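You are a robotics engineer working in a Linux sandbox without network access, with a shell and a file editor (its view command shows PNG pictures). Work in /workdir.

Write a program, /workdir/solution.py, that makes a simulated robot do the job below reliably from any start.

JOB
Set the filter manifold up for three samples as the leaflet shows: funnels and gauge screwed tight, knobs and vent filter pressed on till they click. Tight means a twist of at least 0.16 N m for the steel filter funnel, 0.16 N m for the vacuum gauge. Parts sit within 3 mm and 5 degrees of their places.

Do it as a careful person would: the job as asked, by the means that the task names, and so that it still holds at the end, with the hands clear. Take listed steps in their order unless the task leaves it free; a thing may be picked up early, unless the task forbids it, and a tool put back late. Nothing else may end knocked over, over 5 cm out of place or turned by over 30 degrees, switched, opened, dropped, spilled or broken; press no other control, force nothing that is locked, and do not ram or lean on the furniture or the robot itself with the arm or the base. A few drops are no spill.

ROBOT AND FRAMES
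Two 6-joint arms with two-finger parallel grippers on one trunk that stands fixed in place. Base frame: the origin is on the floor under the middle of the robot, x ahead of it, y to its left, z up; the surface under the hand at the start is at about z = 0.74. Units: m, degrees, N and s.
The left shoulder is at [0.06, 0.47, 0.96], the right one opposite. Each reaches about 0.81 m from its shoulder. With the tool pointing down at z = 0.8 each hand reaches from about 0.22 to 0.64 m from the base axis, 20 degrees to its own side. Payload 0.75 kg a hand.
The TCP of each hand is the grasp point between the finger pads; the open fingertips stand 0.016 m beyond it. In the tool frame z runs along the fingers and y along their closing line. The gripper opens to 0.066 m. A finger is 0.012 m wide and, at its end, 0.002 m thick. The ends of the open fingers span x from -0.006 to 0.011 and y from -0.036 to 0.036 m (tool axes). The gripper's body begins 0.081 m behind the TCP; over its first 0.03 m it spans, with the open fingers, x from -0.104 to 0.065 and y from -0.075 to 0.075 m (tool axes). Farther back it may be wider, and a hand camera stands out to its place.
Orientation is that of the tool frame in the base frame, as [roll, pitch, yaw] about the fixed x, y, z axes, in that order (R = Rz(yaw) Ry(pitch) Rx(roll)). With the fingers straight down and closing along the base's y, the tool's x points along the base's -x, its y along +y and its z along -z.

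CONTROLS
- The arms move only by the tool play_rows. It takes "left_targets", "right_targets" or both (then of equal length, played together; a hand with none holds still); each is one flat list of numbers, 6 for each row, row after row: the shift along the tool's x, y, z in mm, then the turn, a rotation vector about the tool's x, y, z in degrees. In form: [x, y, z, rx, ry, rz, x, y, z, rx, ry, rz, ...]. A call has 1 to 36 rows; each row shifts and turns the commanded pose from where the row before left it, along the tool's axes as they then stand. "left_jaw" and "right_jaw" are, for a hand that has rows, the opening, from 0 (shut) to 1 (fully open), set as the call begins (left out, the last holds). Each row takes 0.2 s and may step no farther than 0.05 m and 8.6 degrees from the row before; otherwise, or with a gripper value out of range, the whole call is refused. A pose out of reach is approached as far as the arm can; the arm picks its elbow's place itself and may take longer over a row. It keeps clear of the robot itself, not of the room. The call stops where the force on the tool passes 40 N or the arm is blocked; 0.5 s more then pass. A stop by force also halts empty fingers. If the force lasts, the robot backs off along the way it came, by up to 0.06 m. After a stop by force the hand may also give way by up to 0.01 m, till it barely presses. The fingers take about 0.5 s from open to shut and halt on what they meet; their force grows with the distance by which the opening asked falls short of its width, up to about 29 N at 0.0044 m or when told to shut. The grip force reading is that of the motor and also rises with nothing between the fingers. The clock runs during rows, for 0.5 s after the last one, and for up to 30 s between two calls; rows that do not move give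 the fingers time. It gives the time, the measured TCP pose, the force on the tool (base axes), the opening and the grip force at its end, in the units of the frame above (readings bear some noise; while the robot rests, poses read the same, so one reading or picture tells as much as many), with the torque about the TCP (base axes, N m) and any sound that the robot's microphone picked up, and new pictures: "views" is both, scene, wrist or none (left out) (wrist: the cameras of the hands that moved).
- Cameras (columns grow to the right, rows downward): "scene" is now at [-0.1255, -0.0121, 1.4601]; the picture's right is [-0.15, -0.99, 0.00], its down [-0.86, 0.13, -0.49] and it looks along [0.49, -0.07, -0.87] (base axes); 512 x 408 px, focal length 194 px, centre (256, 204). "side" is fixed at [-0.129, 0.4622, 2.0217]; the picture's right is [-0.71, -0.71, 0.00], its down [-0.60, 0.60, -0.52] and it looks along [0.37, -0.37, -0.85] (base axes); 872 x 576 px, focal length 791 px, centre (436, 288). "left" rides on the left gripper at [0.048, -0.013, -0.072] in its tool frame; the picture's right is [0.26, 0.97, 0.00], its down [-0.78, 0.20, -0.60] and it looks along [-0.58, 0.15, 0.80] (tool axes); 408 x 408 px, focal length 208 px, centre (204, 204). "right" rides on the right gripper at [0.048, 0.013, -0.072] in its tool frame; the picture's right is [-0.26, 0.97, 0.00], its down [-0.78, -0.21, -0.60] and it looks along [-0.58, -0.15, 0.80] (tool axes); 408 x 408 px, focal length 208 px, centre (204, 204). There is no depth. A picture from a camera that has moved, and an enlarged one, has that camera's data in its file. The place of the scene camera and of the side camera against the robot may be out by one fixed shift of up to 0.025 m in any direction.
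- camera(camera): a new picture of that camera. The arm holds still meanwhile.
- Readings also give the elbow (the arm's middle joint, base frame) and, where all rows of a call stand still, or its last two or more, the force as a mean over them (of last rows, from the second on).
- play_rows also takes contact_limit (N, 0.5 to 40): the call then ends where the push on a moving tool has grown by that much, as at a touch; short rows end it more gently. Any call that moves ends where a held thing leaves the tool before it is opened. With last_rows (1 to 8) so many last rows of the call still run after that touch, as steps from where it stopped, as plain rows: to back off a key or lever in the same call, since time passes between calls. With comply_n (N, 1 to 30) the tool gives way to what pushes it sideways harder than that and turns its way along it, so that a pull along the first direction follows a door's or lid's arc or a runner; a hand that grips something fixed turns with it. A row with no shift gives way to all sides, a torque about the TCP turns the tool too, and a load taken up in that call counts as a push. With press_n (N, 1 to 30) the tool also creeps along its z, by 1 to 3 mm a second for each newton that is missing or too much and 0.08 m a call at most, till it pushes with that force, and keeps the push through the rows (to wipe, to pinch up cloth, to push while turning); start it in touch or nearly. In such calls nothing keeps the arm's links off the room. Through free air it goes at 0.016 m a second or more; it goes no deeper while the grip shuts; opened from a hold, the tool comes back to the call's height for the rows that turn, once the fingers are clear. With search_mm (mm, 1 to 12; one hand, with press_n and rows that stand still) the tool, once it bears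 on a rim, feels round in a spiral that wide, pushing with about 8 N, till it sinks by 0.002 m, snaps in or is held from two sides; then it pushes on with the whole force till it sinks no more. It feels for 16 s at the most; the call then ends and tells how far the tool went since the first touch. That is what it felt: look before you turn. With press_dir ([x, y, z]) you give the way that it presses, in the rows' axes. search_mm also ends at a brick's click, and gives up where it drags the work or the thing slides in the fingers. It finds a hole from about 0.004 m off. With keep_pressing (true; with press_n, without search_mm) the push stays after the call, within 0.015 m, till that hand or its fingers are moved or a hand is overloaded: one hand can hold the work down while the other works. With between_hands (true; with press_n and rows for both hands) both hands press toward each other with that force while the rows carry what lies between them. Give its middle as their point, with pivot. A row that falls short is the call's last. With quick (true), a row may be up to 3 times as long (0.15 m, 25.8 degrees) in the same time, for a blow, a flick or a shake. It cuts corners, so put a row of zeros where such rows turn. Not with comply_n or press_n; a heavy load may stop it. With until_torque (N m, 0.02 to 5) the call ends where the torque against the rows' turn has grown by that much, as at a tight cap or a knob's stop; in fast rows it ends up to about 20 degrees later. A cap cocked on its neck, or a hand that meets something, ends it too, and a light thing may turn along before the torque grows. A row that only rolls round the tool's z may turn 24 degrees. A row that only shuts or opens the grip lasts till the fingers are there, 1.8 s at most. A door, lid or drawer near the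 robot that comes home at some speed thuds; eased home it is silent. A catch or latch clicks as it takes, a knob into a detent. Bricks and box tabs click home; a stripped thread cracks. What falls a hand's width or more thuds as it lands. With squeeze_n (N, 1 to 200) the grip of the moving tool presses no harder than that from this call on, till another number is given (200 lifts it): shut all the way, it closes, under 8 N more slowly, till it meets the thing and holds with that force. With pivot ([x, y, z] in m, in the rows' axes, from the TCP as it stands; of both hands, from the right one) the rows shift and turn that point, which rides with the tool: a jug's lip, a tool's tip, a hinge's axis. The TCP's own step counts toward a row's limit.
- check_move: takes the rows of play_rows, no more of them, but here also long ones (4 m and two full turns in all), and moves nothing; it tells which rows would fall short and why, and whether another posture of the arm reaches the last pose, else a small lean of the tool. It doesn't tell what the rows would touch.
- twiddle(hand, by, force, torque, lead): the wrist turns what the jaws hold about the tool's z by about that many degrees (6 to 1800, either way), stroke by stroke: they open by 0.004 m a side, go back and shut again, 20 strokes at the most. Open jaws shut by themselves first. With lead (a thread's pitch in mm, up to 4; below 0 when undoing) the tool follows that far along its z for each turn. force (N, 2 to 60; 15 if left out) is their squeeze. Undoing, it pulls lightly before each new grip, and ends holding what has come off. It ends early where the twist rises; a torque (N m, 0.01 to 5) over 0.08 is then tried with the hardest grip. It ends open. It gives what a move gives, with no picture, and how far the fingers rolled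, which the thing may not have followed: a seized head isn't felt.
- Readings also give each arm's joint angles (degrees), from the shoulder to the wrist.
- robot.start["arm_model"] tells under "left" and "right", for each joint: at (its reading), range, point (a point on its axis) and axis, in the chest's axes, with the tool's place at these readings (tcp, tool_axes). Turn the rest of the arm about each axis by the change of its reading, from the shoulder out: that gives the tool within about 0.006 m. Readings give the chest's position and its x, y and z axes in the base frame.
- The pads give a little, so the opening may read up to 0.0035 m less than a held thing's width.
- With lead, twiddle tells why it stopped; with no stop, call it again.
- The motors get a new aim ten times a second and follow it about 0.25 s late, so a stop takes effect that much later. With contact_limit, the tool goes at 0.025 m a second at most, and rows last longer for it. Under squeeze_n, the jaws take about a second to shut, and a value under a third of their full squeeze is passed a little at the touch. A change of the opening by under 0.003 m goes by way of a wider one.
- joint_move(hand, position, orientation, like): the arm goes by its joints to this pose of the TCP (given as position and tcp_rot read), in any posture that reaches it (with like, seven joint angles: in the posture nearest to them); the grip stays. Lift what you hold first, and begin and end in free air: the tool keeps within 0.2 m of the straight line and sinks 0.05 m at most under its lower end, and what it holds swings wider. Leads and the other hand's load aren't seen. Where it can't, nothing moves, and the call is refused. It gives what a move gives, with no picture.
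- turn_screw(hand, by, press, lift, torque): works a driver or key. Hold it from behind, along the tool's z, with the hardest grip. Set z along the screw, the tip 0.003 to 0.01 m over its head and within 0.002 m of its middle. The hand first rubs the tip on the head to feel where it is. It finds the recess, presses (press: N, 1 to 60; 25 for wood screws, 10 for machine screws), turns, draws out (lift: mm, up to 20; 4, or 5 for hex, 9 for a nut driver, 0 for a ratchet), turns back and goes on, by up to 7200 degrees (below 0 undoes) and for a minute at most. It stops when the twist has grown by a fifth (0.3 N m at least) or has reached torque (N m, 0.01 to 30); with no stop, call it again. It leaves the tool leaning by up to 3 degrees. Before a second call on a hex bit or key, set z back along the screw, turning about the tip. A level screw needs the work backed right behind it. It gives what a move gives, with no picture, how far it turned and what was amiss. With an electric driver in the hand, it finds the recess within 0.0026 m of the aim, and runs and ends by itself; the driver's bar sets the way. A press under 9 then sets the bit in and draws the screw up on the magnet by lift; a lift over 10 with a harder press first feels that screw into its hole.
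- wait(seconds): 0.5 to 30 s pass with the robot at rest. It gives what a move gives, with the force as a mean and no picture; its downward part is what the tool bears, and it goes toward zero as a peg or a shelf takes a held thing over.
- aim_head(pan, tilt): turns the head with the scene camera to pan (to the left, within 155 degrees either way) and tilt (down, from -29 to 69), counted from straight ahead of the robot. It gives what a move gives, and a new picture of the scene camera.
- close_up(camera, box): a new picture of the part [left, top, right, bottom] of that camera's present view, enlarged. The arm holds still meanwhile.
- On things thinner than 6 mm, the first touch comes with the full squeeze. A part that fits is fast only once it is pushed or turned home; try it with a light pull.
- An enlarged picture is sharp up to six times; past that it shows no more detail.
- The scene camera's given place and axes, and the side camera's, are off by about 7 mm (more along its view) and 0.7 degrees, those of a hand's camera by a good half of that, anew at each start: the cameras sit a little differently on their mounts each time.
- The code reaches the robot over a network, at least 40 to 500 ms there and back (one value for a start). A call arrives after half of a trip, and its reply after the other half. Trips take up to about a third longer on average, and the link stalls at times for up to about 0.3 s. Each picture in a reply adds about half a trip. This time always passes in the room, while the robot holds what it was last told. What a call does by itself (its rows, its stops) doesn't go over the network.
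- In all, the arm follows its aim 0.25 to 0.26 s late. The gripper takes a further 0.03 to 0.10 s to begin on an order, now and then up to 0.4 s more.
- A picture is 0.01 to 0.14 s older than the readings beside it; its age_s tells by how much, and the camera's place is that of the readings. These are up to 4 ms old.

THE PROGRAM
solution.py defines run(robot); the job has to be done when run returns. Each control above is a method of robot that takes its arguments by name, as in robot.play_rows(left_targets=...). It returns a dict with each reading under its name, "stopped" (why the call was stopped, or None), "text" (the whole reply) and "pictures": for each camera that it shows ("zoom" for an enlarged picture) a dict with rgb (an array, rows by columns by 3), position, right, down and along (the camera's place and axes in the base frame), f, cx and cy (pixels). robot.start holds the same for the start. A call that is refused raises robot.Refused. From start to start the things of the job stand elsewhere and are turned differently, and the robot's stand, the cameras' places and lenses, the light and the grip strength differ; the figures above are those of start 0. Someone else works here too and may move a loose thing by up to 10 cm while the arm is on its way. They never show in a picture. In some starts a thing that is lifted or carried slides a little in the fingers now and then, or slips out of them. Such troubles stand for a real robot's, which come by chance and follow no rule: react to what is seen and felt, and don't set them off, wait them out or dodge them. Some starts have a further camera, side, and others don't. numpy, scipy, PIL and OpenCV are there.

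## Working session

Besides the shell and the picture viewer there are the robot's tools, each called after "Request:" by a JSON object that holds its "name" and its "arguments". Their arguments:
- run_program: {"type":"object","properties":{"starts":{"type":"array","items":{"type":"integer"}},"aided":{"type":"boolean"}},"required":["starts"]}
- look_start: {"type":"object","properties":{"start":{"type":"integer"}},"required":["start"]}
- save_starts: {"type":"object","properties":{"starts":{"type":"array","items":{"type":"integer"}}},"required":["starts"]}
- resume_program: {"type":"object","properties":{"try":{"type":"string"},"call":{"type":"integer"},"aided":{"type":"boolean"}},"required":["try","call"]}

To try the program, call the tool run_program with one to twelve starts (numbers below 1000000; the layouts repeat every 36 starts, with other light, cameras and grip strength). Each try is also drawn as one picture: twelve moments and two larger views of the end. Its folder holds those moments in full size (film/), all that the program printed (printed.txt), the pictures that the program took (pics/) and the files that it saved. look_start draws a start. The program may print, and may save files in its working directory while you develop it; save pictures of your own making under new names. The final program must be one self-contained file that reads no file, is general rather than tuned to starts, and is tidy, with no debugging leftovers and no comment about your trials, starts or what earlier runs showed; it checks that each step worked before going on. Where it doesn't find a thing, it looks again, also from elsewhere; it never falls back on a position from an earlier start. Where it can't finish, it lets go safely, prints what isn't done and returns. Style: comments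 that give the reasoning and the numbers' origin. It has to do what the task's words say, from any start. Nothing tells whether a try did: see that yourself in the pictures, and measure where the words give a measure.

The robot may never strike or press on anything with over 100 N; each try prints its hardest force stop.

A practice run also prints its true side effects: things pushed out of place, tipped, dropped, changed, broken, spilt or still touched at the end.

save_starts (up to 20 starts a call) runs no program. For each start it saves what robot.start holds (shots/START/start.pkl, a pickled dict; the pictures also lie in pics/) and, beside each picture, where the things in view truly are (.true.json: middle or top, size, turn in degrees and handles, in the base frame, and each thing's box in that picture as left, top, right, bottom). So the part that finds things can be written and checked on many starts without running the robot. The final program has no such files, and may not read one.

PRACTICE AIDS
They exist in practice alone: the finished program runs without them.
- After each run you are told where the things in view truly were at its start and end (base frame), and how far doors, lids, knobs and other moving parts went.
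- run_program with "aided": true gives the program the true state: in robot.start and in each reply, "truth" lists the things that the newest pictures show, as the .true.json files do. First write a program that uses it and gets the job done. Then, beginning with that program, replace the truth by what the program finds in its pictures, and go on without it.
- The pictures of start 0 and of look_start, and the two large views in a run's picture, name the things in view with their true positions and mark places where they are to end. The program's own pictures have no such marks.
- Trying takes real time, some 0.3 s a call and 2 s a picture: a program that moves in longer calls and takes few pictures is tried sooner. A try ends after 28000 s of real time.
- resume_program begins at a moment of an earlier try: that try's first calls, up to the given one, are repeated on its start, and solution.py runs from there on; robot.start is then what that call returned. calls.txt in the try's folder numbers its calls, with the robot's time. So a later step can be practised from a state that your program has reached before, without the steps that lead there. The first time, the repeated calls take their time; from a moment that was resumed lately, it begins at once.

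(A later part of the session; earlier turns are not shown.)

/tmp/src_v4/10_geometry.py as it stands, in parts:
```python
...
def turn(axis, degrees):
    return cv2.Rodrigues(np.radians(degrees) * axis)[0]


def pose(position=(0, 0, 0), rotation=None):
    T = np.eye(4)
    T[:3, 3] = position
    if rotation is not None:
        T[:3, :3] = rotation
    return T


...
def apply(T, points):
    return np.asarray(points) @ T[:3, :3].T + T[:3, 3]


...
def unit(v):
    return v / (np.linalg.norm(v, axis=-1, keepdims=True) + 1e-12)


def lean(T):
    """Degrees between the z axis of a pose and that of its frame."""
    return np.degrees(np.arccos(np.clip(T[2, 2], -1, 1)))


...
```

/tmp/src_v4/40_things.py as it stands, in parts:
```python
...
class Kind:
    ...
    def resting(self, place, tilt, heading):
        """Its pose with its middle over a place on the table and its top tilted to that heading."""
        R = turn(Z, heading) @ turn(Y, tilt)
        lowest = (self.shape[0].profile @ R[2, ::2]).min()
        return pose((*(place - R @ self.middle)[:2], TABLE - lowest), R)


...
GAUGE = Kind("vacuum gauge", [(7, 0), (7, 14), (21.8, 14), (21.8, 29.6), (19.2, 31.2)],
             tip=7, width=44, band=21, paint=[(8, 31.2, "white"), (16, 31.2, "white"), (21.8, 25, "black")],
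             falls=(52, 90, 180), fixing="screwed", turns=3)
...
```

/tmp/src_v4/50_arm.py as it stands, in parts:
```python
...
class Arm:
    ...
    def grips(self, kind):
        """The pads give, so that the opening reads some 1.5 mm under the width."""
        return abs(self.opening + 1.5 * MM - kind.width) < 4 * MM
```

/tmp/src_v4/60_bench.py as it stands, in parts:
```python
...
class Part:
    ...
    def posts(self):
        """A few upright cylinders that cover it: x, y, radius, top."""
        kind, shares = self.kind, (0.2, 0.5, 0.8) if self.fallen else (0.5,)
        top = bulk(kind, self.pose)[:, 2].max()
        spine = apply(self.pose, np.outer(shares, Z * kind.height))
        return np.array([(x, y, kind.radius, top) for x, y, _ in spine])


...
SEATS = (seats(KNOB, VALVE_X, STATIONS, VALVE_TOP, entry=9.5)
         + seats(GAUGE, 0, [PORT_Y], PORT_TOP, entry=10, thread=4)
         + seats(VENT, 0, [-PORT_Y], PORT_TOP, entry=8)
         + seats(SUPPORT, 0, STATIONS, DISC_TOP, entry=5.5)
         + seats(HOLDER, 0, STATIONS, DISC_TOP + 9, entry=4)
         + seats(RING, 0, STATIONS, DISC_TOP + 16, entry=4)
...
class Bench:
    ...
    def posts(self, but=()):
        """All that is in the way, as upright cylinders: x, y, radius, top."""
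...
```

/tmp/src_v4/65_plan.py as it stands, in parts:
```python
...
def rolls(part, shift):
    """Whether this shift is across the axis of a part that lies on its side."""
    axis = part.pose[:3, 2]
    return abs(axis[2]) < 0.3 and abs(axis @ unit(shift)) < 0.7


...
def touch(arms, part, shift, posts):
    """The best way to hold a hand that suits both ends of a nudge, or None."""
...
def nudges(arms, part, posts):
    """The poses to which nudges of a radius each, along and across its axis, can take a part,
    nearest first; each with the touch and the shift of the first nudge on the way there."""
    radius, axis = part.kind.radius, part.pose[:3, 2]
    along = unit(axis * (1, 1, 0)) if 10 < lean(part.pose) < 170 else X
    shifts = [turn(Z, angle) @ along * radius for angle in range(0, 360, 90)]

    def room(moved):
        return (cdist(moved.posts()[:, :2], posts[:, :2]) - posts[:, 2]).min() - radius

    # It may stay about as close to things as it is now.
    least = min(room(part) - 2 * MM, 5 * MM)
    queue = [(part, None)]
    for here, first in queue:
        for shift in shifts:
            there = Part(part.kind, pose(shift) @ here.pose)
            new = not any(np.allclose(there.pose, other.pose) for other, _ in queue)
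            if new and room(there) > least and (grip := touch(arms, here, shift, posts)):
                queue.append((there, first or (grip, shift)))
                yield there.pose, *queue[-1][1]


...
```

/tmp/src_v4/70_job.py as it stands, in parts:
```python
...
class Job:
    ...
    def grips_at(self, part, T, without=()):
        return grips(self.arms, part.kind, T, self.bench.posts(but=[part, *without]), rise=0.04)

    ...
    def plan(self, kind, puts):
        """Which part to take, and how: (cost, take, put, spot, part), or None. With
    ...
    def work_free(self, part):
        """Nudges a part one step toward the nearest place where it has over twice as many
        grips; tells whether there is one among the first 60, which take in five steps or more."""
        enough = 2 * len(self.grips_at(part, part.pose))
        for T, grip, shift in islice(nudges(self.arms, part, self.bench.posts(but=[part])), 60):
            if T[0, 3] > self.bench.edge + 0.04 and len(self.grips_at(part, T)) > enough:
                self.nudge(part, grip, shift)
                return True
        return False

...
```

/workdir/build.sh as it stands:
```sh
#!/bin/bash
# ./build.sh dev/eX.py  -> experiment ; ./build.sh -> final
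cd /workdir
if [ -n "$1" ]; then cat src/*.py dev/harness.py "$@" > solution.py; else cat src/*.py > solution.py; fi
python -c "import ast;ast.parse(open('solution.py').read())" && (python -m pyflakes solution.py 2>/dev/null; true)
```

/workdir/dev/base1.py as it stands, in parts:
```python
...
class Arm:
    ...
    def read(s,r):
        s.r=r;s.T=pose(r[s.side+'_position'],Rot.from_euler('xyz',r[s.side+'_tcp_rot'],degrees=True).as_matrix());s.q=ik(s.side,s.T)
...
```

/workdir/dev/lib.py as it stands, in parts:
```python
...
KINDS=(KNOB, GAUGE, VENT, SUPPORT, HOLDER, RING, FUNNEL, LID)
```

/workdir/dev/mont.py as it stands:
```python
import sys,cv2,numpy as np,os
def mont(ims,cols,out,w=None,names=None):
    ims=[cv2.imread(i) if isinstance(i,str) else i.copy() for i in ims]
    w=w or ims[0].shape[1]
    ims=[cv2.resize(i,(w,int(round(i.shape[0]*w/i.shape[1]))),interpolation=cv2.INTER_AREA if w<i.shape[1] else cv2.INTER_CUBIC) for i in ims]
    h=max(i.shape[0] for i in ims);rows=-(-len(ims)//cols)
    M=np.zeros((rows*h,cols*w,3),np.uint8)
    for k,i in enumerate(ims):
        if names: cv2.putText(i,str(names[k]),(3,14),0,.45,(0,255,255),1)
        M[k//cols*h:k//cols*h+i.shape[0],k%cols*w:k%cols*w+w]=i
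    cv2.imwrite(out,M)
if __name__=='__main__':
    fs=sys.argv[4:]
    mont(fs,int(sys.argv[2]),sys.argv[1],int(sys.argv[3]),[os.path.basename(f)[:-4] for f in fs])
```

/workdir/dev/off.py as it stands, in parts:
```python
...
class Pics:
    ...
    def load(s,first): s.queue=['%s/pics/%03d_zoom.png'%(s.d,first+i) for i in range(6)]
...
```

```bash
cd /workdir/dev; cat /tmp/t81_044.txt; cat > u1.py <<'E'
from lib import *
D=pickle.load(open('/tmp/c2043.pkl','rb'))
class R: start=pickle.load(open('/workdir/shots/0/start.pkl','rb'))
job=Job(R);b=job.bench;b.manifold,b.edge,b.walls=D['M'],D['edge'],D['walls'];b.filled=SEATS[:3];b.loose=[Part(KINDS[k],T) for k,T in D['loose']]
for a in job.arms: a.errors=D['e'].copy()
p=[p for p in b.loose if p.kind is GAUGE][0];posts=b.posts(but=[p])
if __name__=='__main__':
  print(D['e'][:2],len(grips(job.arms,GAUGE,p.pose,posts[:1],.04)))
  along=unit(p.pose[:3,2]*(1,1,0))
  for a in range(0,360,45):
    s=turn(Z,a)@along*GAUGE.radius;g=touch(job.arms,p,s,posts)
    print(a,(s*1e3).round(),g and (g.tilt,g.yaw,round(g.cost,1)),[len(job.grips_at(p,pose(s*k)@p.pose)) for k in (1,2,3,4)])
  print('turned',[(a,len(job.grips_at(p,GAUGE.resting(apply(p.pose,GAUGE.middle),54,-64+a)))) for a in range(-45,46,15)])
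  t=time.time();L=list(islice(nudges(job.arms,p,posts),60));print(len(L),time.time()-t,[((T-p.pose)[:2,3]*1e3).round().tolist() for T,_,_ in L][:30])
E
timeout 300 python u1.py
```

```text
2036 kno 0.1 -0.5 0d | kno 0.2 -0.7 2d | kno 0.1 -0.3 1d | gau 0.2 +0.1 1d | ven 0.1 -0.1 0d | fun 0.5 +1.2 0d | fun 0.2 +0.1 0d | fun 0.2 +0.0 0d
2038 kno 0.3 -0.3 2d | kno 0.2 -0.6 1d | kno 0.2 -0.3 1d | gau 0.2 +0.1 1d | ven 0.1 +0.0 2d | fun 0.6 +1.0 1d | fun 0.4 +0.1 1d | fun 0.2 +0.0 0d
[ 0.0028 -0.014 ] 0
0 [ 10. -20.   0.] (22, 30, np.float64(10.5)) [0, 0, 0, 0]
45 [21. -7.  0.] (22, -15, np.float64(8.2)) [0, 0, 0, 0]
90 [20. 10.  0.] (22, 30, np.float64(6.6)) [0, 0, 0, 0]
135 [ 7. 21.  0.] (22, 60, np.float64(6.7)) [0, 0, 0, 0]
180 [-10.  20.   0.] (22, 15, np.float64(10.5)) [0, 0, 0, 0]
225 [-21.   7.   0.] (37, 60, np.float64(17.1)) [0, 4, 4, 4]
270 [-20. -10.   0.] None [3, 7, 11, 7]
315 [ -7. -21.   0.] (48, -15, np.float64(18.4)) [1, 6, 8, 9]
turned [(-45, 4), (-30, 0), (-15, 0), (0, 0), (15, 0), (30, 0), (45, 1)]
47 24.23803973197937 [[10.0, -20.0], [20.0, 10.0], [-10.0, 20.0], [19.0, -39.0], [29.0, -10.0], [39.0, 19.0], [10.0, 29.0], [-19.0, 39.0], [29.0, -59.0], [39.0, -30.0], [49.0, -0.0], [30.0, 39.0], [0.0, 49.0], [-29.0, 59.0], [38.0, -78.0], [48.0, -49.0], [20.0, 58.0], [-9.0, 68.0], [-38.0, 78.0], [48.0, -98.0], [58.0, -69.0], [40.0, 68.0], [10.0, 78.0], [-19.0, 88.0], [-48.0, 98.0], [57.0, -117.0], [30.0, 87.0], [1.0, 97.0], [-28.0, 107.0], [-57.0, 117.0]]
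```

```bash
cd /workdir; python - <<'E'
p='src/65_plan.py';s=open(p).read()
s=s.replace('''    shifts = [turn(Z, angle) @ along * radius for angle in range(0, 360, 90)]
''','''    shifts = [turn(Z, angle) @ along * radius for angle in range(0, 360, 90)]
    # What doesn't roll may be pushed both ways at once, which spares a far hand from leaning over it.
    if not any(rolls(part, shift) for shift in shifts):
        shifts += [shift + np.cross(Z, shift) for shift in shifts]
''')
open(p,'w').write(s)
p='src/70_job.py';s=open(p).read()
s=s.replace("among the first 60, which take in five steps or more","among the first 80, which take in four steps or more").replace("self.bench.posts(but=[part])), 60)","self.bench.posts(but=[part])), 80)")
open(p,'w').write(s)
E
cat res2.sh; grep -n "close_up" runs/044_start2043/calls.txt | sed -n 7p; n=$(grep "close_up" runs/044_start2043/calls.txt | sed -n 7p | cut -d' ' -f1); grep -E "^ *($((n-4))|$((n-3))|$((n-2))|$((n-1))) " runs/044_start2043/calls.txt | cut -c1-140; cd dev; cat > u2.py <<'E'
from u1 import *
puts=job.puts(SEATS[3])
def drag(part,g,shift):
    print('  drag',(shift*1e3).round(),g.arm.side,g.tilt,g.yaw,round(g.cost,1));part.pose=pose(shift)@part.pose
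job.nudge=drag
for k in range(8):
    if w:=job.plan(GAUGE,puts): print('plan',w[0],w[1].tilt,w[2].tilt,lean(w[3]));break
    if not job.work_free(p): print('none');break
E
timeout 200 python u2.py
```

```text
#!/bin/bash
# ./res2.sh FILLED [UPTO] -> solution.py that goes on from a state with so many seats filled
cat > /tmp/e_res.py <<PY
def experiment(robot):
    robot.start=dict(robot.wait(seconds=0.5));robot.start['pictures']={s:robot.camera(camera=s)['pictures'][s] for s in('left','right')}
    job=Job(robot);n=$1;job.bench.filled=list(SEATS[:n])
    prep=job.prepare
    job.prepare=lambda:(prep(),job.bench.find_fallen())
    old=job.install
    job.install=lambda seat:old(seat) if any(seat is s for s in SEATS[n:${2:-20}]) else None
    try: job.assemble();print('DONE')
    finally: job.clear_hands();_tilted()
PY
./build.sh /tmp/e_res.py
87:87 209.4 s close_up
83 198.7 s joint_move
84 200.3 s play_rows
85 202.7 s play_rows
86 209.3 s play_rows
  drag [-29.  10.   0.] right 37 60 11.5
plan 11.213324130715169 48 48 0.0
```

```bash
cd /workdir; ./res2.sh 3 4
```

```text
(no output)
```

Request:
{"name": "resume_program", "arguments": {"try": "044_start2043", "call": 86}}

```text
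start 2043: the program ran to its end; ended at 695 s after 132 calls; force stops 0; side effects: none; picture: runs/045_start2043/film.png
truly, at the start (base frame, m): steel filter support middle [0.333, 0.029, 0.746], turned 105.0 degrees; green membrane holder middle [0.466, 0.345, 0.745], turned -87.0 degrees; red seal ring middle [0.674, -0.636, 0.745], turned -10.0 degrees; funnel lid middle [0.763, -0.453, 0.753], turned -178.0 degrees; steel filter support middle [0.364, -0.198, 0.746], turned -77.0 degrees; green membrane holder middle [0.719, 0.207, 0.745], turned -171.0 degrees; red seal ring middle [0.471, -0.58, 0.745], turned 67.0 degrees; funnel lid middle [0.304, -0.418, 0.753], turned -32.0 degrees; steel filter support middle [0.496, 0.183, 0.746], turned -4.0 degrees; green membrane holder middle [0.383, 0.344, 0.745], turned -155.0 degrees; red seal ring middle [0.49, -0.722, 0.745], turned -61.0 degrees; funnel lid middle [0.624, -0.348, 0.753], turned -35.0 degrees; steel filter funnel middle [0.488, 0.071, 0.786], turned -128.0 degrees; yellow valve knob middle [0.393, -0.578, 0.749], turned -64.0 degrees; steel filter funnel middle [0.404, 0.194, 0.786], turned 115.0 degrees; yellow valve knob middle [0.348, -0.347, 0.749], turned -132.0 degrees
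truly, at the end (base frame, m): steel filter support middle [0.333, 0.029, 0.746], turned 105.0 degrees; green membrane holder middle [0.466, 0.345, 0.745], turned -87.0 degrees; red seal ring middle [0.674, -0.636, 0.745], turned -10.0 degrees; funnel lid middle [0.763, -0.453, 0.753], turned -178.0 degrees; steel filter support middle [0.364, -0.198, 0.746], turned -77.0 degrees; green membrane holder middle [0.719, 0.207, 0.745], turned -171.0 degrees; red seal ring middle [0.471, -0.58, 0.745], turned 67.0 degrees; funnel lid middle [0.304, -0.418, 0.753], turned -32.0 degrees; steel filter support middle [0.496, 0.183, 0.746], turned -4.0 degrees; green membrane holder middle [0.383, 0.344, 0.745], turned -155.0 degrees; red seal ring middle [0.49, -0.722, 0.745], turned -61.0 degrees; funnel lid middle [0.624, -0.348, 0.753], turned -35.0 degrees; steel filter funnel middle [0.488, 0.071, 0.786], turned -128.0 degrees; yellow valve knob middle [0.427, -0.106, 0.789], turned 132.0 degrees; steel filter funnel middle [0.404, 0.194, 0.786], turned 115.0 degrees; yellow valve knob middle [0.428, -0.296, 0.789], turned -161.0 degrees
```

```bash
cd /workdir; cp /tmp/final_v4.py solution.py; grep -v '^$' runs/045_start2043/printed.txt | tr -s ' ' | grep -vE "sight_manifold|missing|steer|find_camera" | cut -c1-170 | head -70; cat /tmp/t81_044.txt
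```

```text
#33 t=326 DRAG gauge [ 636.3 -196. 758.1] [ 34.5 -76. 55.1] by [-28.9 10.8 0. ] right 30 60 10.1
 #35 fit sight_part gauge sh 0.73 n 108 sur 3.7 [15.9 1.7 6. 5.6 -6.6 -1.2]
 #39 fit sight_part gauge sh 0.66 n 97 sur 2.8 [12.8 23.2 14.4 1.6 1.4 -0.8]
#39 DRAGGED to [ 638.3 -200.3 756.2] [ 22.9 -75. 62.1] F [[0.3, 0.4, 1.0], [6.9, 1.4, -1.7], [-0.6, -0.1, -2.2]]
#39 t=370 PLAN gauge cost 12.7 R48 yaw 15->-75 [ 634.7 -188.6] via [ 585. -583.7] 
 FALLEN 52 -> 0
 #41 fit sight_part gauge sh 0.73 n 109 sur 3.4 [-10.8 8.2 -6.4 -0.6 0.5 -0. ]
 #42 t=387 play_rows: None right hand out of reach, approached as far as the arm can: row 5 (row 5: joint 2 at its end (1 is at the shoulder); short by 0.01 m and 0.0 deg
Setback: the right hand was stopped: out of reach.
#42 t=387 CLEAR []
 #53 fit inspect gauge sh 0.18 n 27 sur 4.6 [ 4.2 -3.4 -3.3 0.2 3.7 -0.1]
 #53 fit perched gauge sh 0.22 n 32 sur 3.4 [ 4.3 -6. -6.4 -4.7 3.3 -0.3]
#69 t=478 PLAN gauge cost 6.6 R-33 yaw 165->-30 [ 625.5 -185.5] via [ 335. -607.5] 
 FALLEN 51 -> 0
 #71 fit sight_part gauge sh 0.62 n 88 sur 0.9 [ 2.5 1.6 2. 2.3 -0.7 0.1]
 #73 fit sight_part gauge sh 0.83 n 116 sur 0.8 [-1. 0. -0.9 0.4 2.7 0. ]
 #77 fit look gauge sh 0.80 n 109 sur 3.2 [-0. 1.1 -0.3 -0.7 -0.5 0. ]
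 #77 fit look gauge sh 0.80 n 109 sur 3.3 [ 0. 1.1 5.6 -0.7 -0.7 0. ]
#80 t=533 PLAN gauge cost 7.8 R12 yaw -45->90 [ 335. -607.5] 
 #82 fit sight_part gauge sh 0.84 n 130 sur 1.8 [-8. 6. -0.1 -0. -0.2 -0. ]
 #84 fit sight_part gauge sh 0.80 n 155 sur 1.0 [ 0.2 -0.4 -0.5 0.2 0. -0. ]
 PLAN view yaw 90 cost 7.8
 #89 fit look gauge sh 0.73 n 127 sur 3.3 [ 0.4 1.3 -1.3 0.4 2.3 -0. ]
 #89 fit look gauge sh 0.71 n 125 sur 3.0 [ 0.5 1.3 4.6 0.4 2.3 -0. ]
 #91 fit look gauge sh 0.71 n 125 sur 0.5 [-0.4 0.2 0.3 0.2 0.1 -0. ]
#93 t=560 LOWERED gauge off [0.3 0.7 3.6] lean 0.4 w 42.1 g 30 F [-0.7, -1.1, 5.4] tw -0.02
 #123 t=679 play_rows: STOP stopped in row 6 (right hand): the torque grew by the amount asked; the commanded pose is now the measured one
#127 t=682 SCREWED off [-4.7 -3.1 1.6] lean 0.8 w 41.1 g 18 F [0.7, 0.7, 2.3] tw -0.17
 #130 fit inspect gauge sh 0.73 n 113 sur 0.7 [ 0.5 0.4 0.3 0.9 -0.4 -0. ]
 #130 fit perched gauge sh 0.73 n 113 sur 1.3 [ 0.5 0.4 -3.7 1. -0.5 -0.3]
DONE
real 473 cpu 253 robot 694.4 calls 132
2036 kno 0.1 -0.5 0d | kno 0.2 -0.7 2d | kno 0.1 -0.3 1d | gau 0.2 +0.1 1d | ven 0.1 -0.1 0d | fun 0.5 +1.2 0d | fun 0.2 +0.1 0d | fun 0.2 +0.0 0d
2038 kno 0.3 -0.3 2d | kno 0.2 -0.6 1d | kno 0.2 -0.3 1d | gau 0.2 +0.1 1d | ven 0.1 +0.0 2d | fun 0.6 +1.0 1d | fun 0.4 +0.1 1d | fun 0.2 +0.0 0d
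2040 kno 0.8 +0.5 2d | kno 0.2 -1.0 1d | kno 0.2 -0.3 1d | gau 0.2 +0.4 1d | ven 0.1 +0.2 1d | fun 0.7 -0.6 1d | fun 0.9 +0.9 1d | fun 0.1 +0.1 0d
2039 kno 0.1 +0.1 1d | kno 0.2 -0.2 1d | kno 0.1 -0.1 1d | gau 0.4 +0.2 2d | ven 0.2 +0.0 1d | fun 0.5 -0.4 1d | fun 0.0 +0.0 0d | fun 0.2 +0.0 0d
2041 kno 0.1 -0.0 1d | kno 0.1 +0.2 1d | kno 0.1 +0.3 1d | gau 0.3 +0.0 1d | ven 0.1 +0.1 1d | fun - | fun 0.4 +0.0 1d | fun 0.1 +0.0 0d
2042 kno 0.1 -0.1 0d | kno 0.2 +0.1 2d | kno 0.2 -0.1 1d | gau 0.3 +0.2 1d | ven 0.6 +0.1 2d | fun - | fun 0.5 +0.1 1d | fun 0.4 -0.0 1d
2043 kno 0.2 -0.1 1d | kno 0.1 +0.1 2d | kno 0.3 +1.4 3d | gau - | ven - | fun - | fun - | fun -
2044 kno 0.1 -0.4 1d | kno 0.2 -0.7 2d | kno 0.2 -0.3 1d | gau 0.3 +0.3 1d | ven 0.2 +0.1 1d | fun 0.3 +0.2 0d | fun 0.1 +0.1 0d | fun 0.2 +0.0 0d
2045 kno 0.1 +0.6 1d | kno 0.1 +0.2 1d | kno 0.2 -0.0 1d | gau 0.3 +0.2 1d | ven 0.3 +0.1 2d | fun 0.3 +1.2 0d | fun 0.1 +0.0 0d | fun 0.2 +0.0 0d
2046 kno 0.1 +0.4 1d | kno 0.2 +0.3 1d | kno 0.2 +0.0 1d | gau 0.4 +0.2 2d | ven 0.1 +0.4 1d | fun - | fun 0.1 +0.1 0d | fun 0.1 +0.0 0d
2047 kno 0.2 -0.8 1d | kno 0.2 -0.9 1d | kno 0.2 -0.4 1d | gau 0.1 +0.1 1d | ven 0.1 -0.0 1d | fun 0.3 +0.7 1d | fun 0.2 +0.1 0d | fun 0.2 +0.0 0d
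2048 kno 0.2 -0.1 1d | kno 0.1 -0.3 1d | kno 0.2 -0.1 1d | gau 0.4 +0.2 1d | ven 0.2 +0.1 1d | fun 0.5 +2.5 1d | fun 0.1 +0.1 0d | fun 0.0 +0.1 0d
```

```bash
cd /workdir; ./build.sh; cp solution.py /tmp/final_v5.py; diff /tmp/final_v4.py solution.py; awk 'length>110{print FNR": "length}' solution.py; grep -nEi "open\(|pickle|imwrite|imread|truth|debug|TODO|trial|earlier (run|start)|start [0-9]" solution.py; grep -n "print(" solution.py; python -c "import solution; print(solution.run)"; wc -l solution.py
```

```text
1398a1399,1401
>     # What doesn't roll may be pushed both ways at once, which spares a far hand from leaning over it.
>     if not any(rolls(part, shift) for shift in shifts):
>         shifts += [shift + np.cross(Z, shift) for shift in shifts]
1872c1875
<         grips; tells whether there is one among the first 60, which take in five steps or more."""
---
>         grips; tells whether there is one among the first 80, which take in four steps or more."""
1874c1877
<         for T, grip, shift in islice(nudges(self.arms, part, self.bench.posts(but=[part])), 60):
---
>         for T, grip, shift in islice(nudges(self.arms, part, self.bench.posts(but=[part])), 80):
1525:                    print(f"Setback: {trouble}.")
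1601:                print(f"Setback: {trouble}.")
2030:        print(f"Giving up: {trouble}.")
2034:        print("Not fitted:", ", ".join(f"{count} x {name}" for name, count in missing.items()))
2036:        print("The manifold is set up for three samples.")
<function run at 0x7fe1e1d109a0>
2036 solution.py
```

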